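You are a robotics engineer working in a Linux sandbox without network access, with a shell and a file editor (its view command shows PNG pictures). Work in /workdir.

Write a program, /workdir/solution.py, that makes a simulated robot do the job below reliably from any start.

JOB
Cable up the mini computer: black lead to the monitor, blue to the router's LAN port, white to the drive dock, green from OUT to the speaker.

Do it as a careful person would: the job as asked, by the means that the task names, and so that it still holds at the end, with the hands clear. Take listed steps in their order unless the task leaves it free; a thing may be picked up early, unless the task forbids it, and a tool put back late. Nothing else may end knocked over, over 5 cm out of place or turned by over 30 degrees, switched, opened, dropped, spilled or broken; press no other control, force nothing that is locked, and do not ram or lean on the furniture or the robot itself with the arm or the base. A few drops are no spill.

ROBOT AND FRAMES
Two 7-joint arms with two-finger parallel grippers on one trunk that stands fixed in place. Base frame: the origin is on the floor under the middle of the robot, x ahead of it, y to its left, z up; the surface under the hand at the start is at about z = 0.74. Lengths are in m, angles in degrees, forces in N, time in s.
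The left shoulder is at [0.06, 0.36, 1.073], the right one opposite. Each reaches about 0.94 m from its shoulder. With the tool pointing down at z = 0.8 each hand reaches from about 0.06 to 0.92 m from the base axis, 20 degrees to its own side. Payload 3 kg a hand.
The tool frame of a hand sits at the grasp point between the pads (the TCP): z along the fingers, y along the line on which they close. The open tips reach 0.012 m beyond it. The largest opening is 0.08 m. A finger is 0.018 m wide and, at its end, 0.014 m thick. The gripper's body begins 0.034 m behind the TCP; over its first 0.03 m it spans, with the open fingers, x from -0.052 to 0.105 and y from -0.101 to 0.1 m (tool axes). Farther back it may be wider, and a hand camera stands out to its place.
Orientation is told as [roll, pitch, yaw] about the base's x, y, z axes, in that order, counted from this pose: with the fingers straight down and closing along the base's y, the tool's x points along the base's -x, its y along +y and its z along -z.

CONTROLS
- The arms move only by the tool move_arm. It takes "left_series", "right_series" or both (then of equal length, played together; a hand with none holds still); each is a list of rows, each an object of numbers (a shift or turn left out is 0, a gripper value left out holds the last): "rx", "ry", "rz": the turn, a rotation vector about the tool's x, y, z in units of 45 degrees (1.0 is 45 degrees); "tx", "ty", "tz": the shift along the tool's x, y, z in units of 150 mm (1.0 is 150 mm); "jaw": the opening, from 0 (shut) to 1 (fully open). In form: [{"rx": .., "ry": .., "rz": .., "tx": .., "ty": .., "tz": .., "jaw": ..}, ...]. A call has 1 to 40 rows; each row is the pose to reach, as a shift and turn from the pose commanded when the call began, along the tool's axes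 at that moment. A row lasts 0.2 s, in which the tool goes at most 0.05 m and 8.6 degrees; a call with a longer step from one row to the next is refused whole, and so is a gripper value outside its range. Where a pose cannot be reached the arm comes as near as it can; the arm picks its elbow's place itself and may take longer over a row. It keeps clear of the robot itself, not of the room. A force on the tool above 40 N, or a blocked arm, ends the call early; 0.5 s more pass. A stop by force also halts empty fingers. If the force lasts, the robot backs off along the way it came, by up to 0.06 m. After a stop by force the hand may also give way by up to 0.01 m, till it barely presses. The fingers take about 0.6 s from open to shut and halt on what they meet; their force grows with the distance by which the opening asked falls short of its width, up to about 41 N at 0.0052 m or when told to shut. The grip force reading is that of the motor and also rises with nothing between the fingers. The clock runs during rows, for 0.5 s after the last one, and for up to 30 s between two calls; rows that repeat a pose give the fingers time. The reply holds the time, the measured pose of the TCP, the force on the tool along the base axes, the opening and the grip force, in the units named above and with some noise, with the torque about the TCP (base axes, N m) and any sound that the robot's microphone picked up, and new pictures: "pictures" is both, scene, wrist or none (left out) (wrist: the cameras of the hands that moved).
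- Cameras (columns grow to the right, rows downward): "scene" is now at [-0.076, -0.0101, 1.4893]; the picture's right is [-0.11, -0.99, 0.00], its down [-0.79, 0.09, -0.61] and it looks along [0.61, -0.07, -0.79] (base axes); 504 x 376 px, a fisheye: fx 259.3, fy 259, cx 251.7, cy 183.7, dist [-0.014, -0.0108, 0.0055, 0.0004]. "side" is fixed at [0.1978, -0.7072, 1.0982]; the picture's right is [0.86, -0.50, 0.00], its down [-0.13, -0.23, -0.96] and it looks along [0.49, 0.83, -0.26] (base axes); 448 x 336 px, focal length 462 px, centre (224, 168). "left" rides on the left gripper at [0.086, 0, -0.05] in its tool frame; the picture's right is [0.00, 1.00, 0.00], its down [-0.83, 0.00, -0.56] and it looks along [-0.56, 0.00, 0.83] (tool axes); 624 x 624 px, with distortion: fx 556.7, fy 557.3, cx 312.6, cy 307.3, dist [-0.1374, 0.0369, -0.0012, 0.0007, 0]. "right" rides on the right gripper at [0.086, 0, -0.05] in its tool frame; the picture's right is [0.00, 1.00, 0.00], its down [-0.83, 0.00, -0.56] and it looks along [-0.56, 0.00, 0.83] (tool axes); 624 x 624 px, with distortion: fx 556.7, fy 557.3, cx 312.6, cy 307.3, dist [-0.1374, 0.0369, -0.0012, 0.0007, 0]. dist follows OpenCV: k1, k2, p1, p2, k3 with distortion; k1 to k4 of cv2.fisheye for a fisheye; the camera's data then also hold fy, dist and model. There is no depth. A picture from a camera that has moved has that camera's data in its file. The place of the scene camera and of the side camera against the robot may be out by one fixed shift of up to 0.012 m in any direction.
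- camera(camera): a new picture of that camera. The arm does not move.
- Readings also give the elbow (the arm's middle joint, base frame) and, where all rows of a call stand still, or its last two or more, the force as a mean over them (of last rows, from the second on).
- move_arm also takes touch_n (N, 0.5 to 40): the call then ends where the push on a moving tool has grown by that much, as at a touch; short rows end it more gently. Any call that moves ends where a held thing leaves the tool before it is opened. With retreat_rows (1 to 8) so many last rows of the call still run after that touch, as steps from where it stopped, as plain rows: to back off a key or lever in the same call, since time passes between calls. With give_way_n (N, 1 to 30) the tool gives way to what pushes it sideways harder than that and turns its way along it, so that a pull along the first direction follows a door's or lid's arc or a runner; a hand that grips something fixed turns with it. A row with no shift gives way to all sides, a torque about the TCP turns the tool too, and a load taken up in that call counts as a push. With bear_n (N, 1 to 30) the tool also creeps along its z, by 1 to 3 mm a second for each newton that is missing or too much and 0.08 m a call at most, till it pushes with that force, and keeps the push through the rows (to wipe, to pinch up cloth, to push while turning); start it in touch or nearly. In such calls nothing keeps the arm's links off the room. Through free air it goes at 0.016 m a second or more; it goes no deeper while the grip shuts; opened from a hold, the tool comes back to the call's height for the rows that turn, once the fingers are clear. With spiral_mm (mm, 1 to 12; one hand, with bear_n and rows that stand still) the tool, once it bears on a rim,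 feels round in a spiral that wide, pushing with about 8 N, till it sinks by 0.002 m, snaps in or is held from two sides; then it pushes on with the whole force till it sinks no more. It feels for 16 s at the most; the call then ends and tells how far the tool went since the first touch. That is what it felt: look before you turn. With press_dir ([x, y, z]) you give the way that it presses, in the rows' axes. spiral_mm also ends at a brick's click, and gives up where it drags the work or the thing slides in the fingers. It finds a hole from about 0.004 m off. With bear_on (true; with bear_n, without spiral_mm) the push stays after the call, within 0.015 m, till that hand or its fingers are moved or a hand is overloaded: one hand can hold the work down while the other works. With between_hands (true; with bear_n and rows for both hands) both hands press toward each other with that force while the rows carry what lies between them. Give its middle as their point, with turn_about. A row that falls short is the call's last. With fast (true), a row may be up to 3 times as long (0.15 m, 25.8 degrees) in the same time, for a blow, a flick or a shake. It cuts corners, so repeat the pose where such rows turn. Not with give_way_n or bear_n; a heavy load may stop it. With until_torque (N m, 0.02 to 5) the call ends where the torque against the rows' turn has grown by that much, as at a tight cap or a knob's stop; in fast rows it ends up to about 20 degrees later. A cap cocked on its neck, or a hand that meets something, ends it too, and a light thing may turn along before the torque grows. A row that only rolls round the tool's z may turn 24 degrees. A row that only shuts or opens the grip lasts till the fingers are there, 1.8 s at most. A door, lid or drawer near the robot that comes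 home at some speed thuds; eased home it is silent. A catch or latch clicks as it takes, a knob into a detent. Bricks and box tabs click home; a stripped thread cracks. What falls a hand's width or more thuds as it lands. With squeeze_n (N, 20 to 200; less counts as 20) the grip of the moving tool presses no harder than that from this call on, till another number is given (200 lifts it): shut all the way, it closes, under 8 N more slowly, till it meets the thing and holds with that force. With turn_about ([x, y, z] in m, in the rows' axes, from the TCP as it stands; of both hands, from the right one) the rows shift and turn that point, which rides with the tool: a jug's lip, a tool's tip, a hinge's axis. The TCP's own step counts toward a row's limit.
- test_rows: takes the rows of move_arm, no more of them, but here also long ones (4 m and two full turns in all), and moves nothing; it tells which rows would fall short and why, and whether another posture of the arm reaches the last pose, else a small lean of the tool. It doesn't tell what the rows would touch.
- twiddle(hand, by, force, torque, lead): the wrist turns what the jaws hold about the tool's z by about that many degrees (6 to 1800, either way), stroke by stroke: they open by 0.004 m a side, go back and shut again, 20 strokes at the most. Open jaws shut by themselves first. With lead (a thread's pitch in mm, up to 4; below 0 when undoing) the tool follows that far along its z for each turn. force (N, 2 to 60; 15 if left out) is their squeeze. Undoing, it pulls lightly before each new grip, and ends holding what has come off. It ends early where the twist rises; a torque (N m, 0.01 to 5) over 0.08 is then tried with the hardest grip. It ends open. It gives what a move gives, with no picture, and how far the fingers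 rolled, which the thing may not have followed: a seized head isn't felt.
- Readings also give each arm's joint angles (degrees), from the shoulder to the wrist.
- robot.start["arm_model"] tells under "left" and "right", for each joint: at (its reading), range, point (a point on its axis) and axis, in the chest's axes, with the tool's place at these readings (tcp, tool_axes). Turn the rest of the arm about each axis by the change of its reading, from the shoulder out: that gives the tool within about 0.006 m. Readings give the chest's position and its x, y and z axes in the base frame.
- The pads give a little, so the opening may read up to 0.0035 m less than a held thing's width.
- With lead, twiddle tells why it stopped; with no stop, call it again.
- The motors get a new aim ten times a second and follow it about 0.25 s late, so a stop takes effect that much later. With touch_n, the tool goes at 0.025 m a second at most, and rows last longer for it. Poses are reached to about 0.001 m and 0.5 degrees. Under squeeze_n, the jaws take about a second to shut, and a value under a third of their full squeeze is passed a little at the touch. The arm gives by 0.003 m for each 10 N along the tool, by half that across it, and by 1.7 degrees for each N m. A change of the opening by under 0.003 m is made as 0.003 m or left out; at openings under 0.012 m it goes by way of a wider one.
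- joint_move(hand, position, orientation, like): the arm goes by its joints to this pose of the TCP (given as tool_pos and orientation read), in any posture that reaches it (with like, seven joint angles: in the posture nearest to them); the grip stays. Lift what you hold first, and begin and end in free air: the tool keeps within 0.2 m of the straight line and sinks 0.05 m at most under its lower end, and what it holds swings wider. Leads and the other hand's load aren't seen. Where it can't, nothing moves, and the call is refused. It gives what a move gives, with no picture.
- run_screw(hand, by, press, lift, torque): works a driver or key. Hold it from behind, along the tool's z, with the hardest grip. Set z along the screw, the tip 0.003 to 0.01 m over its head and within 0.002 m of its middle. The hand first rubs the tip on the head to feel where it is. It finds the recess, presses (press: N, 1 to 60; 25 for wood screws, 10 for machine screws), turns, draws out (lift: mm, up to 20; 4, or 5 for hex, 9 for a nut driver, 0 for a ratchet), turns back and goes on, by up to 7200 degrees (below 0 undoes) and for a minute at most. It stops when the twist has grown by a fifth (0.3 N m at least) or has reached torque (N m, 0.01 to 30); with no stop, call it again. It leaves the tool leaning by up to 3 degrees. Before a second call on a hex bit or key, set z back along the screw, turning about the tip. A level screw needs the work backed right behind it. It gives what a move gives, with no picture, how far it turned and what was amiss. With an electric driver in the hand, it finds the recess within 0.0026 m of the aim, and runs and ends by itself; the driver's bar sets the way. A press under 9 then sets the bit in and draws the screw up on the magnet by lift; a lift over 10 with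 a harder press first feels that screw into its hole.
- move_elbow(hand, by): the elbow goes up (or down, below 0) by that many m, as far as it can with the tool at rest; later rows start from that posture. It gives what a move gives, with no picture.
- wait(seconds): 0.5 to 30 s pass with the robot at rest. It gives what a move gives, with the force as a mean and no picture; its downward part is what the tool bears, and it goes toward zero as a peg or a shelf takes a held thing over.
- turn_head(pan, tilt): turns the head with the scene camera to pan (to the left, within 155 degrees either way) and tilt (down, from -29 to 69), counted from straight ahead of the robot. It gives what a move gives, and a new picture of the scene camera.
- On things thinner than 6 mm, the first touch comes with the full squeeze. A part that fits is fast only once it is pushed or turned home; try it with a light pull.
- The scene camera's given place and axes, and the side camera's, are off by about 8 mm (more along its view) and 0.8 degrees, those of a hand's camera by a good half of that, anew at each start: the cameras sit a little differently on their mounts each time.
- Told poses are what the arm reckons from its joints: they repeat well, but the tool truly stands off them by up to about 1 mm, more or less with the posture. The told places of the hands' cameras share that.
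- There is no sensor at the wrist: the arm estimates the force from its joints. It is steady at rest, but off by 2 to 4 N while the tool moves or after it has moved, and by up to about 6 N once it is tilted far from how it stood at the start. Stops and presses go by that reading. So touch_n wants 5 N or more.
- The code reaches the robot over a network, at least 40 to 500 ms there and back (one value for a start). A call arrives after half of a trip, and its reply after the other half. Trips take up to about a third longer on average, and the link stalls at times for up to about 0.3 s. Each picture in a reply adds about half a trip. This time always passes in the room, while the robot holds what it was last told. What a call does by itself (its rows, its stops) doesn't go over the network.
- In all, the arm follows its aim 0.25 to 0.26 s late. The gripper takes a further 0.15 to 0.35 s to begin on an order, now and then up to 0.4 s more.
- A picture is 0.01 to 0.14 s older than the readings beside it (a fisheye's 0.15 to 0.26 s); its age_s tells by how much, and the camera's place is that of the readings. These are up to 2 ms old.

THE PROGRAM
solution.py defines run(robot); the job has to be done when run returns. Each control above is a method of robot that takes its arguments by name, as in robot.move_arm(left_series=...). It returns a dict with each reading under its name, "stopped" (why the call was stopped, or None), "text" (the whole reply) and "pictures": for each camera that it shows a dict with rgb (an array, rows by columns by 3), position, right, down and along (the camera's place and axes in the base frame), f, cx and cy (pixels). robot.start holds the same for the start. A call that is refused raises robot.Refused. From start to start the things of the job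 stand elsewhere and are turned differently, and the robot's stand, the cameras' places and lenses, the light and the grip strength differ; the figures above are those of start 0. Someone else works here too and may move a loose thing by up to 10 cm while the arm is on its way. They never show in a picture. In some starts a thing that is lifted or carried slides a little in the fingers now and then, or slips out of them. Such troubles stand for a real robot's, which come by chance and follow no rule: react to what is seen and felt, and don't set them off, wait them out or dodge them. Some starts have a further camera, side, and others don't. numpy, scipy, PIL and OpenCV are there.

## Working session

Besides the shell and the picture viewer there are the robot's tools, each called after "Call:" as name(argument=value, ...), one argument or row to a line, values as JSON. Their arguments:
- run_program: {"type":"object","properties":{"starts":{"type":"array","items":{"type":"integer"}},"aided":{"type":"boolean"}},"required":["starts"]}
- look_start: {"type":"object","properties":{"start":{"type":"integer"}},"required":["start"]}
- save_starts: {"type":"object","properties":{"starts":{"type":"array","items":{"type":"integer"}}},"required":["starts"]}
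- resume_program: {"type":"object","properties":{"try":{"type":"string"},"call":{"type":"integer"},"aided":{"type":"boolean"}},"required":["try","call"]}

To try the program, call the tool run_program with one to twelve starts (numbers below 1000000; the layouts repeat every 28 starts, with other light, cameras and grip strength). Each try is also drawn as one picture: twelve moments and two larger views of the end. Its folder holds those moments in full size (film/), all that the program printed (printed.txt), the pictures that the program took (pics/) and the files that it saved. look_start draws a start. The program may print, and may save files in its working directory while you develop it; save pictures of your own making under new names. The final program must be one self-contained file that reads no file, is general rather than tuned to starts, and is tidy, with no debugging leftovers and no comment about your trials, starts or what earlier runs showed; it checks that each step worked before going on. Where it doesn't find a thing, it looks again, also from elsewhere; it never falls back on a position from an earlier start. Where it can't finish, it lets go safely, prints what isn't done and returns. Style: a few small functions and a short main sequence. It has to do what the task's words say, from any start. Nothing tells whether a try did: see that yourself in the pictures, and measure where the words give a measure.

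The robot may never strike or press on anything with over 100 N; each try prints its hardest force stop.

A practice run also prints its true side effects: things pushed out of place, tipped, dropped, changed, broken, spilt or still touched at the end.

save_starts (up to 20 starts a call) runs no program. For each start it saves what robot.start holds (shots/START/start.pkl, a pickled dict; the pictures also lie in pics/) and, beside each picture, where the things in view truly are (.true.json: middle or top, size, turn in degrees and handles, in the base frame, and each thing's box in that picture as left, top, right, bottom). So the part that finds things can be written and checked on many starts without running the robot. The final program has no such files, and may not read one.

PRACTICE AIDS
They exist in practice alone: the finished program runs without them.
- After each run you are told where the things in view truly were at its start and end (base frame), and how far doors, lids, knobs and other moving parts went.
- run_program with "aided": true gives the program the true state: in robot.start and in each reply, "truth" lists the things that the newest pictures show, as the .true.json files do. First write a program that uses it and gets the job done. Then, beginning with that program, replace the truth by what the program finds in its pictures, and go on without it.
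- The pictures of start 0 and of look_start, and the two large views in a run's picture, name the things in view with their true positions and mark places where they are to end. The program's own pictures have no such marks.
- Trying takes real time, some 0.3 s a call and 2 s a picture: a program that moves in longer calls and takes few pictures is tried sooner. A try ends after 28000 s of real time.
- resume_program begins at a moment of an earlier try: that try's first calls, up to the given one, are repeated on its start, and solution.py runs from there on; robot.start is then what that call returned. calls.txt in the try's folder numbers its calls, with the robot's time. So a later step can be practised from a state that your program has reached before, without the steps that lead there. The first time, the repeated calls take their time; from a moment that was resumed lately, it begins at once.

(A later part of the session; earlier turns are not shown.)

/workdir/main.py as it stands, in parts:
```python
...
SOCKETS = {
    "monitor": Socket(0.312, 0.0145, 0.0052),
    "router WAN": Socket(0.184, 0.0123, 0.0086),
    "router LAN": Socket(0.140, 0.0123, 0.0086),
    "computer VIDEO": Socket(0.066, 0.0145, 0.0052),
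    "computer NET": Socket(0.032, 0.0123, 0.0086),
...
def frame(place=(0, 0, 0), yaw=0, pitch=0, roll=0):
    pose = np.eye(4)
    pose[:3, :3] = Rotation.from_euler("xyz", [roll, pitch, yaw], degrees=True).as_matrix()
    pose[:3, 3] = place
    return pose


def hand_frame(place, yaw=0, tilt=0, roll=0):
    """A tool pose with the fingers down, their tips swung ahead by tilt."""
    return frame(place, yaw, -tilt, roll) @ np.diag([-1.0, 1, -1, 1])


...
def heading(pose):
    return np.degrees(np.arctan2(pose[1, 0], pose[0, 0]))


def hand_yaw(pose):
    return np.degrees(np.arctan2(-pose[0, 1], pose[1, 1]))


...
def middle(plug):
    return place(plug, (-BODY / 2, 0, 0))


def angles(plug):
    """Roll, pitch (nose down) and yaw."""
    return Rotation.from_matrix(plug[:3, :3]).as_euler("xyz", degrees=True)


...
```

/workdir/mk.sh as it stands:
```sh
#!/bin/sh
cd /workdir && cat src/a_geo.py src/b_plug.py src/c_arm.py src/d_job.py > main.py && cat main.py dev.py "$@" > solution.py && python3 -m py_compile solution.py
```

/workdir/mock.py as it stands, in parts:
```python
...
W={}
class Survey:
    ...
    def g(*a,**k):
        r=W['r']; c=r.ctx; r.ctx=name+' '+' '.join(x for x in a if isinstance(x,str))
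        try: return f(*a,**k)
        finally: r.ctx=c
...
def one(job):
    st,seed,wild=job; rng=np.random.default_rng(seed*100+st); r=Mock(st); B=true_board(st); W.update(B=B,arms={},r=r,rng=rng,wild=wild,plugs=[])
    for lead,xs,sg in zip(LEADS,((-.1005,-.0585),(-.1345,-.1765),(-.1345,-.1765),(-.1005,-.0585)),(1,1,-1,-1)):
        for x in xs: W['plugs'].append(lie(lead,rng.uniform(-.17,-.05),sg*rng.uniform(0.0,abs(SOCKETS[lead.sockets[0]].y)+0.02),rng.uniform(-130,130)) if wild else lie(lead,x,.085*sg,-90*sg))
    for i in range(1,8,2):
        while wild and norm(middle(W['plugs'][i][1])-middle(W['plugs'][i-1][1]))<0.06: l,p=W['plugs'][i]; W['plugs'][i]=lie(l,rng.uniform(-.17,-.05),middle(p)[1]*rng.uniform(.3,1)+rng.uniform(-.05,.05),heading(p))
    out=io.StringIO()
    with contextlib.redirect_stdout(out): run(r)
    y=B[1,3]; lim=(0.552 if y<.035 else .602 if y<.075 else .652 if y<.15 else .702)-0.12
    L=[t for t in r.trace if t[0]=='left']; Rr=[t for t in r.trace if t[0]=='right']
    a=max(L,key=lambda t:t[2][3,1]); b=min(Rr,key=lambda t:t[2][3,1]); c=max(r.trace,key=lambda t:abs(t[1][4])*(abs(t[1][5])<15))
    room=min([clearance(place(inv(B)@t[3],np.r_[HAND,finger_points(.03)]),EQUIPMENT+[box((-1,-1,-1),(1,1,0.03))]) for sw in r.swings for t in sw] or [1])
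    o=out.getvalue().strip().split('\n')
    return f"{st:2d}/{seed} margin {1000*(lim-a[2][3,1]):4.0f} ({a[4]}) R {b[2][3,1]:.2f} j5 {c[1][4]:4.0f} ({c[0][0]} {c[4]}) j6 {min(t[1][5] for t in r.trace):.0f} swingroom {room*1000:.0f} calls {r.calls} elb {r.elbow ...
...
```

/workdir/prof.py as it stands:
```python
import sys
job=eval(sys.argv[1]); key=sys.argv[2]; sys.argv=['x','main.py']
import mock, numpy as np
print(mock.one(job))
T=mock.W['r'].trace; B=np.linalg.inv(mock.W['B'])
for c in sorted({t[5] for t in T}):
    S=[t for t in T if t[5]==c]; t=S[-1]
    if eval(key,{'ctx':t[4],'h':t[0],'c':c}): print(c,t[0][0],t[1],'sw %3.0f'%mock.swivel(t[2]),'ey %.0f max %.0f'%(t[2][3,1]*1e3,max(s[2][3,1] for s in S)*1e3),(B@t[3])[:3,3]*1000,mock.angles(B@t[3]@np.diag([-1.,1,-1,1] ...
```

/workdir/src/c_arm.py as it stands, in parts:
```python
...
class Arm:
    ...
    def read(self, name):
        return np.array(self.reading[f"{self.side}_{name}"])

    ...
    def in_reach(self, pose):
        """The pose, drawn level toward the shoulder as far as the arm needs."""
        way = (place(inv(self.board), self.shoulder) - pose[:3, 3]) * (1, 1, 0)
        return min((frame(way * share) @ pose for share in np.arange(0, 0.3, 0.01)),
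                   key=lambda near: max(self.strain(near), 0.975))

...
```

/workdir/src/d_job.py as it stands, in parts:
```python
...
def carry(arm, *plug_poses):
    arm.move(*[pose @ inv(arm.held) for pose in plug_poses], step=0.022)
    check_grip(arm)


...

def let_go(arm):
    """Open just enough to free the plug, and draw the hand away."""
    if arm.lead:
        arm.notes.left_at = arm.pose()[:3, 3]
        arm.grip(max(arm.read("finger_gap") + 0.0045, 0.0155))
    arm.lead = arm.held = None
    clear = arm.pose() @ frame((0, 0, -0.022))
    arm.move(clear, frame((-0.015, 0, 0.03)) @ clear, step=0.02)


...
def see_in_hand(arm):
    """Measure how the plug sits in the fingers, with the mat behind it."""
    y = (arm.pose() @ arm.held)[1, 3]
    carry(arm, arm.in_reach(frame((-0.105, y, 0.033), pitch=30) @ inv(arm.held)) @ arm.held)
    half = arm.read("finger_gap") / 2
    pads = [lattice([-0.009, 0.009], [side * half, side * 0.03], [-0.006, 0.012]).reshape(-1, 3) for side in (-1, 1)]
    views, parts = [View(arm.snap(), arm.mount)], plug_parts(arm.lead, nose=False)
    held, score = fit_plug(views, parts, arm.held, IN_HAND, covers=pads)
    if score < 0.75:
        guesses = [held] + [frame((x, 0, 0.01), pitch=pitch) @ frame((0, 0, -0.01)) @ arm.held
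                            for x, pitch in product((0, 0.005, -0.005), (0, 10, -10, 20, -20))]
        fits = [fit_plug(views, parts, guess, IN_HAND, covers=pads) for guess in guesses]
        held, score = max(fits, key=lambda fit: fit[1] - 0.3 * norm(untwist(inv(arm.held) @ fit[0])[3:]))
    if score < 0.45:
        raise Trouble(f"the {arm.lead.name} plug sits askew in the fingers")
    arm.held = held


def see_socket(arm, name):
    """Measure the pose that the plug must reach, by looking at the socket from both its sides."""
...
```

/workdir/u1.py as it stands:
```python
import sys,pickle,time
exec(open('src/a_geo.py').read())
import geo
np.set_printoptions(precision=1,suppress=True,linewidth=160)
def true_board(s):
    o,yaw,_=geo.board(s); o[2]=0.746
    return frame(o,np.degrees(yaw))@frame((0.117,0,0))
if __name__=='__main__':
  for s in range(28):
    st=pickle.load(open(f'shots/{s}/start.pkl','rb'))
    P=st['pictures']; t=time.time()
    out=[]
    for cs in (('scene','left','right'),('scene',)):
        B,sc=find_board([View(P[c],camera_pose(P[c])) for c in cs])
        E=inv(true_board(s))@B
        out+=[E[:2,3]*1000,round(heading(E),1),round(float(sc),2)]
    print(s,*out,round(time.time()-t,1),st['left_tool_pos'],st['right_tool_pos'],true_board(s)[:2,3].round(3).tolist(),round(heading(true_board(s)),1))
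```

```bash
cd /workdir && python3 - <<'E'
def sub(f,a,b):
    s=open(f).read(); assert s.count(a)==1,(f,a,s.count(a)); open(f,'w').write(s.replace(a,b))
C,D='src/c_arm.py','src/d_job.py'
sub(D,'''    y = (arm.pose() @ arm.held)[1, 3]
    carry(arm, arm.in_reach(frame((-0.095, y, 0.045)) @ inv(arm.held)) @ arm.held)
    for _ in range(3):
        carry(arm, frame((-0.085, SOCKETS[name].y, 0.048)))
        socket = see_socket(arm, name)
''','''    face_devices(arm)
    for _ in range(3):
        carry(arm, hand_frame((-0.11, SOCKETS[name].y, 0.062), tilt=10) @ arm.held)
        socket = see_socket(arm, name)
''')
sub(D,'''def let_go(arm):''','''def face_devices(arm):
    """Turn the held plug toward the devices. The hand stands upright for this, or its wrist would wind up."""
    pose = arm.pose()
    upright = hand_frame(pose[:3, 3] + (0, 0, 0.005), hand_yaw(pose))
    carry(arm, upright @ arm.held, arm.in_reach(hand_frame((-0.118, pose[1, 3], 0.06))) @ arm.held)


def let_go(arm):''')
E
./mk.sh; export OMP_NUM_THREADS=1 OPENBLAS_NUM_THREADS=1; python3 prof.py '(10,0,False)' '"speaker" in ctx or "monitor" in ctx or "NET" in ctx' & python3 prof.py '(3,0,False)' '"speaker" in ctx' > /tmp/o2; wait; cat /tmp/o2
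```

```text
10/0 margin   31 (calibrate ) R -0.38 j5  -76 (l calibrate ) j6 -16 swingroom 114 calls 311 elb 0 
32 l [-14.   7.  42. 121.  -3.  58.  31.] sw   5 ey 330 max 343 [-205.   80.  257.] [-0.  5. -0.] search monitor
33 l [ 28.   6.  -0. 121.   3.  58.  26.] sw  -0 ey 308 max 330 [-205.   80.  257.] [-0.  5. -0.] search monitor swing
35 l [ 24.  29.  -0. 112.   0.  38.   9.] sw  -0 ey 269 max 308 [-116.   89.  105.] [ -0.   0. -15.] inspect monitor
37 l [  2.  32.  19. 113.  -4.  34. -69.] sw  10 ey 325 max 326 [-100.  108.   94.] [  0.  -8. -90.] inspect monitor
44 l [ 32.  35.  -9. 112.   9.  34.  18.] sw  -5 ey 239 max 312 [-118.   91.   60.] [-0. -0. -0.] insert monitor
45 l [ 12.  28.  -8. 129.  12.  14.  -6.] sw  -4 ey 325 max 325 [-110.  312.   62.] [  0. -10.   0.] insert monitor
46 l [ -2.  30.   4. 133.  15. -11. -14.] sw   2 ey 362 max 362 [-85. 342.  78.] [ -0. -28.   0.] see_socket monitor
48 l [ 12.  30.  -3. 132.  21. -10. -11.] sw  -1 ey 315 max 346 [-85. 282.  78.] [ -0. -28.  -0.] see_socket monitor
50 l [ 26.  31. -19. 130.  19.   7.  -9.] sw -10 ey 284 max 297 [-106.  311.   54.] [  5. -15.  -1.] insert monitor
53 l [ 24.  39. -19. 116.  20.  13.  -9.] sw -12 ey 280 max 282 [-45. 311.  46.] [  5. -15.  -1.] insert monitor
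54 l [ 24.  40. -19. 115.  20.  14.  -9.] sw -12 ey 280 max 280 [-37. 311.  46.] [  5. -15.  -1.] insert monitor
55 l [ 23.  40. -19. 114.  20.  14.  -9.] sw -12 ey 280 max 280 [-33. 311.  46.] [  5. -15.  -1.] insert monitor
56 l [ 23.  42. -19. 111.  20.  16.  -9.] sw -13 ey 280 max 280 [-21. 311.  46.] [  5. -15.  -1.] insert monitor
58 l [ 27.  33. -23. 118.  17.  18.  -7.] sw -13 ey 281 max 281 [-42. 309.  97.] [  5. -15.  -1.] insert monitor
59 l [ 25.  32. -28.  96.  16.  66.  -7.] sw -15 ey 296 max 305 [-43. 312. 189.] [ 0. 10. -0.] see_seated monitor
132 l [ 37.   6. -10. 121.   4.  58.  26.] sw  -1 ey 304 max 304 [-205.   80.  257.] [-0.  5. -0.] search computer NET
134 l [ 40.  18. -10. 132.   6.  30.  45.] sw  -3 ey 260 max 304 [-224.   80.  106.] [-0.  0. 20.] inspect computer NET
136 l [ 19.  17.   7. 139.   6.  17. -34.] sw   2 ey 294 max 296 [-222.  104.   95.] [  0.  -8. -55.] inspect computer NET
143 l [ 39.  36. -15. 112.  16.  35.  14.] sw  -9 ey 221 max 271 [-118.   90.   60.] [-0. -0. -0.] insert computer NET
144 l [ 47.  38. -18. 111.  13.  24.  22.] sw -11 ey 190 max 211 [-110.   32.   62.] [ -0. -10.  -0.] insert computer NET
145 l [ 53.  39. -26. 119.  10.   2.  26.] sw -17 ey 175 max 188 [-85.  62.  78.] [  0. -28.  -0.] see_socket computer NET
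147 l [ 60.  43. -29. 112.  11.   7.  31.] sw -20 ey 147 max 165 [-85.   2.  78.] [  0. -28.  -0.] see_socket computer NET
149 l [ 49.  40. -19. 112.  13.  17.  23.] sw -13 ey 181 max 181 [-105.   32.   50.] [  0. -15.  -0.] insert computer NET
152 l [ 43.  47. -18.  99.  13.  22.  21.] sw -13 ey 184 max 204 [-47.  32.  42.] [ -0. -15.  -0.] insert computer NET
153 l [ 42.  48. -17.  98.  13.  23.  21.] sw -13 ey 184 max 184 [-39.  32.  42.] [ -0. -15.  -0.] insert computer NET
154 l [ 42.  49. -17.  97.  13.  24.  21.] sw -13 ey 185 max 185 [-35.  32.  42.] [ -0. -15.  -0.] insert computer NET
155 l [ 41.  51. -17.  93.  13.  25.  21.] sw -13 ey 186 max 186 [-20.  32.  42.] [ -0. -15.  -0.] insert computer NET
157 l [ 44.  42. -19. 100.  11.  27.  22.] sw -13 ey 193 max 193 [-41.  32.  94.] [ -0. -15.  -0.] insert computer NET
158 l [ 36.  43. -17.  74.  16.  74.  17.] sw -12 ey 218 max 225 [-43.  32. 189.] [-0. 10. -0.] see_seated computer NET
218 r [ 38.  10.  -7. 116.   4.  59.  29.] sw   1 ey -285 max -213 [-205.  -80.  257.] [-0.  5. -0.] search speaker
220 r [ 33.  33.  -6. 107.   5.  41.   9.] sw   3 ey -237 max -237 [-116.  -89.  104.] [ 0.  0. 15.] inspect speaker
222 r [ 12.  34.  13. 108.  -0.  35. -68.] sw  -8 ey -292 max -237 [-100. -107.   94.] [-0. -8. 90.] inspect speaker
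229 r [ 43.  38. -17. 108.  17.  37.  15.] sw  10 ey -203 max -203 [-118. -101.   60.] [ 0. -0.  0.] insert speaker
230 r [ 28.  30. -16. 126.  21.  16.  -6.] sw   8 ey -275 max -210 [-110. -295.   62.] [ -0. -10.  -0.] insert speaker
231 r [ 13.  31.  -2. 130.  26.  -9. -16.] sw   1 ey -311 max -282 [ -85. -325.   78.] [  0. -28.  -0.] see_socket speaker
233 r [ 28.  32. -10. 128.  31.  -7. -12.] sw   6 ey -263 max -263 [ -85. -265.   78.] [  0. -28.   0.] see_socket speaker
235 r [ 31.  34. -13. 134.  31. -16. -12.] sw   8 ey -251 max -251 [-116. -294.   55.] [ -7. -30.   3.] insert speaker
238 r [ 31.  41. -15. 121.  38. -10. -19.] sw  10 ey -242 max -223 [ -59. -294.   47.] [ -7. -30.   3.] insert speaker
239 r [ 31.  42. -15. 120.  38.  -9. -19.] sw  11 ey -240 max -240 [ -51. -294.   47.] [ -7. -30.   3.] insert speaker
240 r [ 31.  42. -16. 119.  38.  -8. -19.] sw  11 ey -239 max -239 [ -47. -294.   47.] [ -7. -30.   3.] insert speaker
241 r [ 32.  44. -17. 115.  38.  -6. -19.] sw  13 ey -236 max -236 [ -31. -294.   47.] [ -7. -30.   3.] insert speaker
243 r [ 39.  35. -24. 123.  38.  -4. -18.] sw  14 ey -232 max -232 [ -57. -292.   96.] [ -7. -30.   3.] insert speaker
244 r [ 44.  40. -46.  92.  30.  71. -10.] sw  28 ey -230 max -220 [ -43. -295.  189.] [-0. 10.  0.] see_seated speaker
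291 l [ 3. 29. -1. 96.  1. 65.  2.] sw  -0 ey 351 max 363 [-43. 312. 189.] [-0. 10. -0.] see_seated monitor
297 l [20. 42.  7. 75. -0. 72. 25.] sw   5 ey 259 max 306 [-43.  32. 189.] [-0. 10.  0.] see_seated computer NET
305 r [ 9. 31. -1. 93.  2. 66.  6.] sw   1 ey -327 max -231 [ -43. -295.  189.] [ 0. 10.  0.] see_seated speaker
 3/0 margin  119 (see_socket monitor) R -0.40 j5  -35 (l calibrate ) j6 -7 swingroom 91 calls 309 elb 0 
223 l [  6.  17.  20. 107.  -4.  62.  28.] sw   6 ey 314 max 328 [-204.  -80.  256.] [0. 5. 0.] search speaker
227 r [37. 55. -2. 66.  2. 59. 20.] sw   2 ey -178 max -178 [-128.  -98.  104.] [ 0. -0. 15.] inspect speaker
229 r [ 24.  58.  14.  65.  -6.  53. -56.] sw -12 ey -217 max -178 [-101. -107.   93.] [-0. -8. 90.] inspect speaker
236 r [40. 59. -7. 66.  8. 55. 32.] sw   6 ey -168 max -168 [-124. -105.   60.] [ 0. -0. -0.] insert speaker
237 r [ 32.  42. -11. 102.   7.  28.  18.] sw   7 ey -229 max -174 [-110. -295.   62.] [ -0. -10.   0.] insert speaker
238 r [ 37.  42. -18. 110.   4.   4.  22.] sw  12 ey -220 max -220 [ -85. -325.   78.] [ -0. -28.   0.] see_socket speaker
240 r [ 44.  45. -21. 104.   5.   8.  27.] sw  15 ey -190 max -190 [ -85. -265.   78.] [ -0. -28.   0.] see_socket speaker
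242 r [ 52.  47. -30. 112.   3.   3.  31.] sw  22 ey -165 max -165 [-116. -294.   55.] [ -7. -30.   3.] insert speaker
245 r [ 44.  52. -26.  99.   0.   8.  30.] sw  21 ey -180 max -169 [ -59. -294.   47.] [ -7. -30.   3.] insert speaker
246 r [ 43.  53. -25.  97.   0.   9.  30.] sw  20 ey -182 max -182 [ -51. -294.   47.] [ -7. -30.   3.] insert speaker
247 r [ 43.  54. -25.  96.   0.   9.  30.] sw  20 ey -183 max -183 [ -47. -294.   47.] [ -7. -30.   3.] insert speaker
248 r [ 41.  56. -24.  92.   0.  11.  29.] sw  20 ey -188 max -185 [ -31. -294.   47.] [ -7. -30.   3.] insert speaker
250 r [ 45.  47. -27. 101.  -1.  11.  29.] sw  19 ey -187 max -186 [ -57. -292.   96.] [ -7. -30.   3.] insert speaker
251 r [ 26.  48. -12.  65.  12.  77.  14.] sw   9 ey -249 max -179 [ -64. -302.  188.] [ 0. 10.  0.] see_seated speaker
301 r [24. 48. -8. 65. 10. 77. 15.] sw   6 ey -254 max -254 [ -64. -302.  188.] [ 0. 10.  0.] see_seated speaker
```

```bash
cd /workdir && export OMP_NUM_THREADS=1 OPENBLAS_NUM_THREADS=1; time timeout 560 python3 mock.py main.py '[10,0,12,26,11]' '[1,2,3]' wild
```

```text
10/1 margin   31 (calibrate ) R -0.38 j5  -76 (l calibrate ) j6 -18 swingroom 91 calls 299 elb 0 
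10/2 margin   31 (calibrate ) R -0.38 j5  -76 (l calibrate ) j6 -18 swingroom 91 calls 323 elb 0 
10/3 margin   31 (calibrate ) R -0.40 j5  -76 (l calibrate ) j6 -20 swingroom 91 calls 286 elb 0 
 0/1 margin   48 (calibrate ) R -0.40 j5  -71 (l calibrate ) j6 -20 swingroom 114 calls 299 elb 0 
 0/2 margin   48 (calibrate ) R -0.40 j5  -71 (l calibrate ) j6 -19 swingroom 114 calls 298 elb 0 
 0/3 margin   48 (calibrate ) R -0.43 j5  -71 (l calibrate ) j6 -19 swingroom 91 calls 308 elb 0 
12/1 margin   56 (see_socket monitor) R -0.38 j5  -58 (l calibrate ) j6 -18 swingroom 114 calls 326 elb 0 
12/2 margin   57 (calibrate ) R -0.39 j5  -58 (l calibrate ) j6 -18 swingroom 91 calls 318 elb 0 
12/3 margin   57 (calibrate ) R -0.38 j5   59 (r see_seated speaker) j6 -18 swingroom 91 calls 284 elb 0 
26/1 margin   57 (take ) R -0.38 j5  -83 (l calibrate ) j6 -17 swingroom 112 calls 316 elb 0 
26/2 margin   65 (calibrate ) R -0.38 j5  -83 (l calibrate ) j6 -14 swingroom 91 calls 320 elb 0 
26/3 margin   65 (calibrate ) R -0.38 j5  -83 (l calibrate ) j6 -19 swingroom 91 calls 492 elb 0 3x  white lead to computer USB: no firm grip on the white plug. All four
11/1 margin   62 (take ) R -0.38 j5  -90 (r insert speaker) j6 -28 swingroom 91 calls 361 elb 0 2x  green lead to speaker: the right arm did not get there (out of reach). All four
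11/2 margin   74 (take ) R -0.54 j5  -75 (l calibrate ) j6 -15 swingroom 110 calls 326 elb 0 
11/3 margin   75 (see_socket monitor) R -0.38 j5  -83 (r insert speaker) j6 -21 swingroom 91 calls 320 elb 0 
real	2m41.432s
user	5m9.925s
sys	0m0.177s
```

```bash
cd /workdir && export OMP_NUM_THREADS=1 OPENBLAS_NUM_THREADS=1; sed -i 's/sg\*rng.uniform(0.0,abs/sg*rng.uniform(0.0 if seed<10 or lead.name!="black" else 0.26,abs/' mock.py; cat > prof2.py <<'E'
import sys
job=eval(sys.argv[1]); sys.argv=['x','main.py']
import mock, numpy as np
from mock import *
def pz(P): return '(%.1f %.1f %.1f | %.1f %.1f %.1f)'%(*(P[:3,3]*1000),*angles(P))
def tz(P): return pz(P@np.diag([-1.,1,-1,1]))
_t=mock.take
def take(arm,lead,plug,g):
    print(lead.name,arm.side,'plug',pz(plug),'grasp',tz(g.pose),g.firm,'%.1f'%g.cost,[(l.name,(middle(p)*1000)[:2],round(heading(p))) for l,p in W['plugs'] if p is not plug and norm(middle(p)-middle(plug))<0.1],file=sys.stderr); _t(arm,lead,plug,g)
mock.take=take
print(mock.one(job))
E
python3 prof2.py '(26,3,True)' 2>&1 | cut -c1-230 > /tmp/o1 & timeout 560 python3 mock.py main.py '[10,0]' 'range(10,16)' wild; wait; cat /tmp/o1
```

```text
10/10 margin   31 (calibrate ) R -0.39 j5  -76 (l calibrate ) j6 -19 swingroom 91 calls 354 elb 0 
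10/11 margin   31 (calibrate ) R -0.39 j5  -76 (l calibrate ) j6 -18 swingroom 91 calls 309 elb 0 
10/12 margin   31 (calibrate ) R -0.43 j5  -76 (l calibrate ) j6 -18 swingroom 114 calls 301 elb 0 
10/13 margin   31 (calibrate ) R -0.41 j5  -76 (l calibrate ) j6 -18 swingroom 91 calls 296 elb 0 
10/14 margin   31 (calibrate ) R -0.43 j5  -76 (l calibrate ) j6 -18 swingroom 91 calls 293 elb 0 
10/15 margin   31 (calibrate ) R -0.40 j5  -76 (l calibrate ) j6 -20 swingroom 113 calls 301 elb 0 
 0/10 margin   48 (calibrate ) R -0.42 j5 -106 (r see_seated speaker) j6 -33 swingroom 74 calls 305 elb 0 1x  green lead to speaker: the right arm did not get there (out of reach). All four
 0/11 margin   48 (calibrate ) R -0.40 j5  -71 (l calibrate ) j6 -19 swingroom 91 calls 319 elb 0 
 0/12 margin   48 (calibrate ) R -0.40 j5  -71 (l calibrate ) j6 -19 swingroom 114 calls 324 elb 0 
 0/13 margin   46 (insert computer VIDEO) R -0.41 j5  -71 (l calibrate ) j6 -23 swingroom 91 calls 307 elb 0 
 0/14 margin   40 (take ) R -0.40 j5  -71 (l calibrate ) j6 -21 swingroom 91 calls 336 elb 0 
 0/15 margin   48 (calibrate ) R -0.40 j5  -71 (l calibrate ) j6 -19 swingroom 91 calls 313 elb 0 
black left plug (-48.0 156.5 6.0 | 0.0 0.0 45.7) grasp (-63.8 142.1 18.3 | -6.2 -14.9 47.3) True 3.5 [('blue', array([-115.,   91.]), -40)]
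black right plug (-165.9 190.1 6.0 | 0.0 0.0 96.2) grasp (-163.7 169.7 15.4 | 0.0 -15.0 96.2) True 1.5 [('blue', array([-115.,   91.]), -40)]
blue left plug (-103.8 81.0 7.0 | 0.0 0.0 -39.5) grasp (-119.4 93.9 15.4 | 0.0 -15.0 -39.5) True 0.0 [('blue', array([-149.,   23.]), -49)]
blue left plug (-139.4 11.8 7.0 | 0.0 0.0 -49.1) grasp (-152.7 27.1 15.4 | 0.0 -15.0 -49.1) True 0.0 []
white right plug (-92.1 -167.0 5.5 | 0.0 0.0 -44.2) grasp (-106.9 -152.6 15.4 | 0.0 -15.0 -44.2) True 0.0 [('green', array([ -50., -222.]), 41), ('green', array([-95., -72.]), -81)]
white left plug (-62.7 -54.4 5.5 | 0.0 0.0 -129.2) grasp (-55.3 -41.1 18.1 | 12.0 0.0 -129.2) False 20.1 [('green', array([-95., -72.]), -81)]
white left plug (-119.5 -54.4 5.5 | 0.0 0.0 -129.2) grasp (-110.0 -42.8 13.5 | 0.0 0.0 -129.2) False 15.5 [('green', array([-95., -72.]), -81)]
white left plug (-119.5 -54.4 5.5 | 0.0 0.0 -129.3) grasp (-110.0 -42.7 16.5 | 0.0 0.0 -129.3) False 17.2 [('green', array([-95., -72.]), -81)]
white left plug (-119.5 -54.4 5.5 | 0.0 0.0 -129.3) grasp (-113.8 -47.4 13.5 | 0.0 0.0 -129.3) False 17.3 [('green', array([-95., -72.]), -81)]
white left plug (-119.5 -54.3 5.5 | 0.0 0.0 -129.3) grasp (-105.6 -37.3 13.5 | 0.0 0.0 -129.3) False 17.6 [('green', array([-95., -72.]), -81)]
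white left plug (-119.5 -54.3 5.5 | 0.0 0.0 -129.3) grasp (-112.1 -41.0 18.1 | 12.0 0.0 -129.3) False 18.8 [('green', array([-95., -72.]), -81)]
white left plug (-119.5 -54.3 5.5 | 0.0 0.0 -129.3) grasp (-113.8 -47.3 16.5 | 0.0 0.0 -129.3) False 19.1 [('green', array([-95., -72.]), -81)]
white left plug (-119.5 -54.3 5.5 | 0.0 0.0 -129.3) grasp (-108.0 -44.4 18.1 | -12.0 0.0 -129.3) False 19.1 [('green', array([-95., -72.]), -81)]
white left plug (-119.5 -54.3 5.5 | 0.0 0.0 -129.3) grasp (-105.6 -37.3 16.5 | 0.0 0.0 -129.3) False 19.4 [('green', array([-95., -72.]), -81)]
white left plug (-119.5 -54.3 5.5 | 0.0 0.0 -129.3) grasp (-115.9 -45.6 18.1 | 12.0 0.0 -129.3) False 20.6 [('green', array([-95., -72.]), -81)]
white left plug (-119.5 -54.3 5.5 | 0.0 0.0 -129.3) grasp (-107.7 -35.5 18.1 | 12.0 0.0 -129.3) False 20.9 [('green', array([-95., -72.]), -81)]
white left plug (-119.5 -54.3 5.5 | 0.0 0.0 -129.3) grasp (-111.8 -49.0 18.1 | -12.0 0.0 -129.3) False 20.9 [('green', array([-95., -72.]), -81)]
white left plug (-119.5 -54.2 5.5 | 0.0 0.0 -129.3) grasp (-103.5 -38.9 18.1 | -12.0 0.0 -129.3) False 21.3 [('green', array([-95., -72.]), -81)]
white left plug (-129.5 -54.2 5.5 | 0.0 0.0 -129.3) grasp (-118.8 -39.4 17.7 | 5.2 -14.9 -130.6) True 4.0 [('green', array([-95., -72.]), -81)]
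green right plug (-38.9 -212.2 5.5 | 0.0 0.0 40.6) grasp (-63.1 -231.2 18.8 | -6.9 -29.8 44.1) True 2.4 []
green left plug (-92.8 -86.6 5.5 | 0.0 0.0 -81.2) grasp (-97.1 -65.8 17.4 | 5.2 -14.9 -82.5) True 2.3 []
26/3 margin   65 (calibrate ) R -0.38 j5  -83 (l calibrate ) j6 -19 swingroom 91 calls 492 elb 0 3x  white lead to computer USB: no firm grip on the white plug. All four
```

```bash
cd /workdir && ls && wc -l src/* main.py && cat mk.sh && cat src/a_geo.py
```

```text
__pycache__
ba.pkl
brief.py
brief.sh
dev.py
e1.py
e2.py
e3.py
e4.py
geo.py
lib0.py
lib1.py
main.py
mk.sh
mock.py
mont.py
old
pic.py
pics
postures.pkl
prof.py
prof2.py
runs
shots
solution.py
src
start0
t1.py
t2.py
t3.py
t4.py
t5.py
t6.py
t7.py
t8.py
t9.py
tab.py
u1.py
u10.py
u11.py
u12.py
u13.py
u14.py
u15.py
u16.py
u17.py
u18.py
u19.py
u2.py
u20.py
u21.py
u22.py
u3.py
u4.py
u5.py
u6.py
u7.py
u8.py
u9.py
v
x1.py
x2.py
x3.py
x4.py
x5.py
   221 src/a_geo.py
   197 src/b_plug.py
   343 src/c_arm.py
   299 src/d_job.py
  1060 main.py
  2120 total
#!/bin/sh
cd /workdir && cat src/a_geo.py src/b_plug.py src/c_arm.py src/d_job.py > main.py && cat main.py dev.py "$@" > solution.py && python3 -m py_compile solution.py
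"""Cable up the mini computer with four leads, using the hand cameras.

Lengths are in metres and angles in degrees; poses are 4 x 4 matrices.
Board frame: x = 0 at the device faces, x into them, y to the left, z = 0 on the mat.
Plug frame: origin in the middle of the body's front face, x along the nose, z up.
"""
import re
from collections import Counter, namedtuple
from contextlib import suppress
from itertools import product

import cv2
import numpy as np
from numpy.linalg import inv, norm
from scipy.ndimage import gaussian_filter1d, map_coordinates
from scipy.optimize import least_squares
from scipy.spatial.transform import Rotation

# ---------------------------------------------------------------- the things
Socket = namedtuple("Socket", "y width height")          # height 0: a round hole
Lead = namedtuple("Lead", "name width height nose hue push sockets")

SOCKETS = {
    "monitor": Socket(0.312, 0.0145, 0.0052),
    "router WAN": Socket(0.184, 0.0123, 0.0086),
    "router LAN": Socket(0.140, 0.0123, 0.0086),
    "computer VIDEO": Socket(0.066, 0.0145, 0.0052),
    "computer NET": Socket(0.032, 0.0123, 0.0086),
    "computer USB": Socket(-0.002, 0.0126, 0.0052),
    "computer OUT": Socket(-0.036, 0.0042, 0),
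    "computer MIC": Socket(-0.068, 0.0042, 0),
    "drive dock": Socket(-0.165, 0.0126, 0.0052),
    "speaker": Socket(-0.295, 0.0042, 0),
}
WHITE_HUE, METAL_HUE = (2, -0.5, -0.5), (2.4, -1.2, -1.2)
# nose: length, width, height; hue: the weights of log red, green and blue that set the plug off from the mat
LEADS = [
    Lead("black", 0.020, 0.012, (0.0085, 0.0143, 0.0046), (1.5, -1.25, -1.25), 28, ("monitor", "computer VIDEO")),
    Lead("blue", 0.015, 0.014, (0.012, 0.012, 0.008), (0, -1.5, 1.5), 28, ("router LAN", "computer NET")),
    Lead("white", 0.017, 0.011, (0.0085, 0.012, 0.0046), WHITE_HUE, 22, ("drive dock", "computer USB")),
    Lead("green", 0.011, 0.011, (0.0135, 0.0035, 0.0035), (0, 1.5, -1.5), 22, ("speaker", "computer OUT")),
]
BODY, RELIEF, SOCKET_Z = 0.030, 0.010, 0.034
MAT_Z, MAT_FRONT, MAT_SIDE = 0.746, -0.197, 0.42
DEVICES = [(0.26, 0.364, 0.062), (0.11, 0.214, 0.062), (-0.09, 0.09, 0.062),      # y from, y to, height
           (-0.217, -0.113, 0.062), (-0.345, -0.245, 0.15)]


# ---------------------------------------------------------------- geometry
def frame(place=(0, 0, 0), yaw=0, pitch=0, roll=0):
    pose = np.eye(4)
    pose[:3, :3] = Rotation.from_euler("xyz", [roll, pitch, yaw], degrees=True).as_matrix()
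    pose[:3, 3] = place
    return pose


def hand_frame(place, yaw=0, tilt=0, roll=0):
    """A tool pose with the fingers down, their tips swung ahead by tilt."""
    return frame(place, yaw, -tilt, roll) @ np.diag([-1.0, 1, -1, 1])


def twist(step):
    """The pose for a shift (three numbers) and a rotation vector (three more)."""
    pose = frame(step[:3])
    pose[:3, :3] = Rotation.from_rotvec(step[3:6]).as_matrix()
    return pose


def untwist(pose):
    return np.r_[pose[:3, 3], Rotation.from_matrix(pose[:3, :3]).as_rotvec()]


def place(pose, points):
    return np.asarray(points) @ pose[:3, :3].T + pose[:3, 3]


def heading(pose):
    return np.degrees(np.arctan2(pose[1, 0], pose[0, 0]))


def hand_yaw(pose):
    return np.degrees(np.arctan2(-pose[0, 1], pose[1, 1]))


def steps(poses, length=0.035):
    """The way through these poses, cut into steps that the arm can do in one row each."""
    path = [poses[0]]
    for start, end in zip(poses, poses[1:]):
        change = untwist(inv(start) @ end)
        count = int(max(norm(change[:3]) / length, np.degrees(norm(change[3:])) / 7)) + 1
        path += [start @ twist(change * k / count) for k in range(1, count + 1)]
    return path


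def on_mat(points):
    return (points[..., 0] > MAT_FRONT) & (abs(points[..., 1]) < MAT_SIDE)


def lattice(*axes):
    return np.stack(np.meshgrid(*axes, indexing="ij"), -1)


def camera_pose(picture):
    pose = frame(picture["position"])
    u, _, v = np.linalg.svd(np.array([picture["right"], picture["down"], picture["along"]]).T)
    pose[:3, :3] = u @ v
    return pose


class View:
    """A picture in log colours, with the pose of its camera in the frame that points are given in."""

    def __init__(self, picture, pose):
        self.picture, self.pose = picture, pose
        self.colour = np.log(np.asarray(picture["rgb"], np.float32) + 12)

    def project(self, points, pose=None):
        local = place(inv(self.pose if pose is None else pose), points)
        lens, k = self.picture, self.picture["dist"]
        xy = local[..., :2] / np.maximum(local[..., 2:], 1e-3)
        r = np.maximum(norm(xy, axis=-1, keepdims=True), 1e-9)
        if len(k) == 4:
            a = np.arctan(r)
            xy = xy / r * a * (1 + k[0] * a ** 2 + k[1] * a ** 4 + k[2] * a ** 6 + k[3] * a ** 8)
        else:
            p = np.array([k[3], k[2]])
            xy = xy * (1 + k[0] * r ** 2 + k[1] * r ** 4 + 2 * (xy @ p)[..., None]) + p * r ** 2
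        return xy * [lens["f"], lens["fy"]] + [lens["cx"], lens["cy"]]

    def at(self, pixels):
        """The log colours at a grid of pixels; NaN outside the picture."""
        pixels = np.clip(pixels, -99, 9999).astype(np.float32)
        return cv2.remap(self.colour, pixels, None, cv2.INTER_LINEAR, borderValue=(np.nan,) * 3)

    def sample(self, points):
        return self.at(self.project(points))

    def covers(self, points):
        return not np.isnan(self.sample(points[None])).any()


# ---------------------------------------------------------------- seeing the board
def tealness(colour):
    r, g, b = np.moveaxis(colour, -1, 0)
    return np.clip((g - r - 0.1) / 0.08, 0, 1) * np.clip((0.3 - abs(b - g)) / 0.1, 0, 1) * np.clip(g - 3.9, 0, 0.2) / 0.2


def find_board(views, cell=0.004):
    """Match the teal mat's outline in base-frame views. Gives the board's pose and a score up to 1."""
    floor = lattice(np.arange(0.2, 1.3, cell), np.arange(-0.8, 0.9, cell), [MAT_Z])[:, :, 0]
    seen = np.array([tealness(view.sample(floor)) for view in views])
    teal = np.nan_to_num(np.fmax.reduce(seen), nan=0.25).astype(np.float32)
    patch = lattice(np.arange(-0.32, 0.14, cell), np.arange(-0.52, 0.52, cell), [0])[:, :, 0]
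    found = []
    for yaw in np.arange(-20, 20.1, 0.5):
        x, y, _ = np.moveaxis(place(frame(yaw=-yaw), patch), -1, 0)
        outside = np.maximum(MAT_FRONT - x, abs(y) - MAT_SIDE)
        mat = (outside < 0) & (x < -0.006)
        rest = (outside > 0) & (outside < 0.04) & (x < 0.03)
        for low, high, _ in DEVICES:
            rest |= (x > -0.006) & (x < 0.05) & (y > low) & (y < high)
        match = cv2.matchTemplate(teal, (mat / mat.sum() - rest / rest.sum()).astype(np.float32), cv2.TM_CCORR)
        i, j = np.unravel_index(match.argmax(), match.shape)
        found.append((frame(floor[i, j] - patch[0, 0], yaw), match[i, j]))
    return max(found, key=lambda f: f[1])


def find_hole(view, socket, near, window, cell=0.000125):
    """The point on the face plane, within window of near, at which the view shows this socket; or None."""
    half = np.array([socket.width, socket.height or socket.width]) / 2
    n = ((half + 0.002) / cell).astype(int)
    yz = lattice(np.arange(-n[0], n[0] + 1), np.arange(-n[1], n[1] + 1)) * cell
    rim = (abs(yz) - half).max(-1) if socket.height else norm(yz, axis=-1) - half[0]
    kernel = rim * np.exp(-(rim / 0.00045) ** 2 / 2)
    kernel /= np.where(kernel > 0, kernel[kernel > 0].sum(), -kernel[kernel < 0].sum())
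    m = int(window / cell)
    grid = near + lattice([0], *(np.arange(-k - m, k + m + 1) * cell for k in n))[0]
    grey = view.sample(grid).mean(-1)
    if np.isnan(grey).any():
        return None
    match = cv2.matchTemplate(grey, kernel.astype(np.float32), cv2.TM_CCORR)
    i, j = np.unravel_index(match.argmax(), match.shape)
    if match[i, j] < 0.1 or not (0 < i < 2 * m and 0 < j < 2 * m):
        return None
    fine = [(a - c) / (2 * (a - 2 * b + c)) for a, b, c in (match[i - 1:i + 2, j], match[i, j - 1:j + 2])]
    return near + cell * np.array([0, i + fine[0] - m, j + fine[1] - m])


def adjust_camera(shots, mount, board):
    """Fit the camera's mount and the board's pose to the sockets in (picture, tool pose) shots.

    Gives both, and the number of socket sightings that agree with them."""
    holes = np.array([(0, s.y, SOCKET_Z) for s in SOCKETS.values()])
    slack = np.array([0.005] * 3 + [0.008] * 3 + [0.01, 0.01, 0.02])
    views = [View(picture, None) for picture, _ in shots]
    x, sightings = np.zeros(9), {}

    def fitted(x):
        step = x * slack
        return mount @ twist(step[:6]), board @ twist(np.r_[step[6:8], 0, 0, 0, step[8]])

    def cameras(x):
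        new_mount, new_board = fitted(x)
        return [inv(new_board) @ tool @ new_mount for _, tool in shots]

    def misses(x):
        at = [view.project(holes, pose) for view, pose in zip(views, cameras(x))]
        return np.concatenate([at[v][h] - pixel for (v, h), pixel in sightings.items()] + [x / 3])

    everyone = range(len(views))
    for chosen, window, spread in [([v], 0.014 if v == 0 else 0.009, 3) for v in everyone] + \
            [(everyone, 0.004, 1.5), (everyone, 0.002, 0.8)]:
        for v in chosen:
            views[v].pose = cameras(x)[v]
            for h, socket in enumerate(SOCKETS.values()):
                sightings.pop((v, h), None)
                hole = find_hole(views[v], socket, holes[h], window)
                if hole is not None:
                    sightings[v, h] = views[v].project(hole)
        x = least_squares(misses, x, loss="soft_l1" if spread > 2 else "cauchy", f_scale=spread).x
    return *fitted(x), int((norm(misses(x)[:-len(x)].reshape(-1, 2), axis=1) < 1.2).sum())
```

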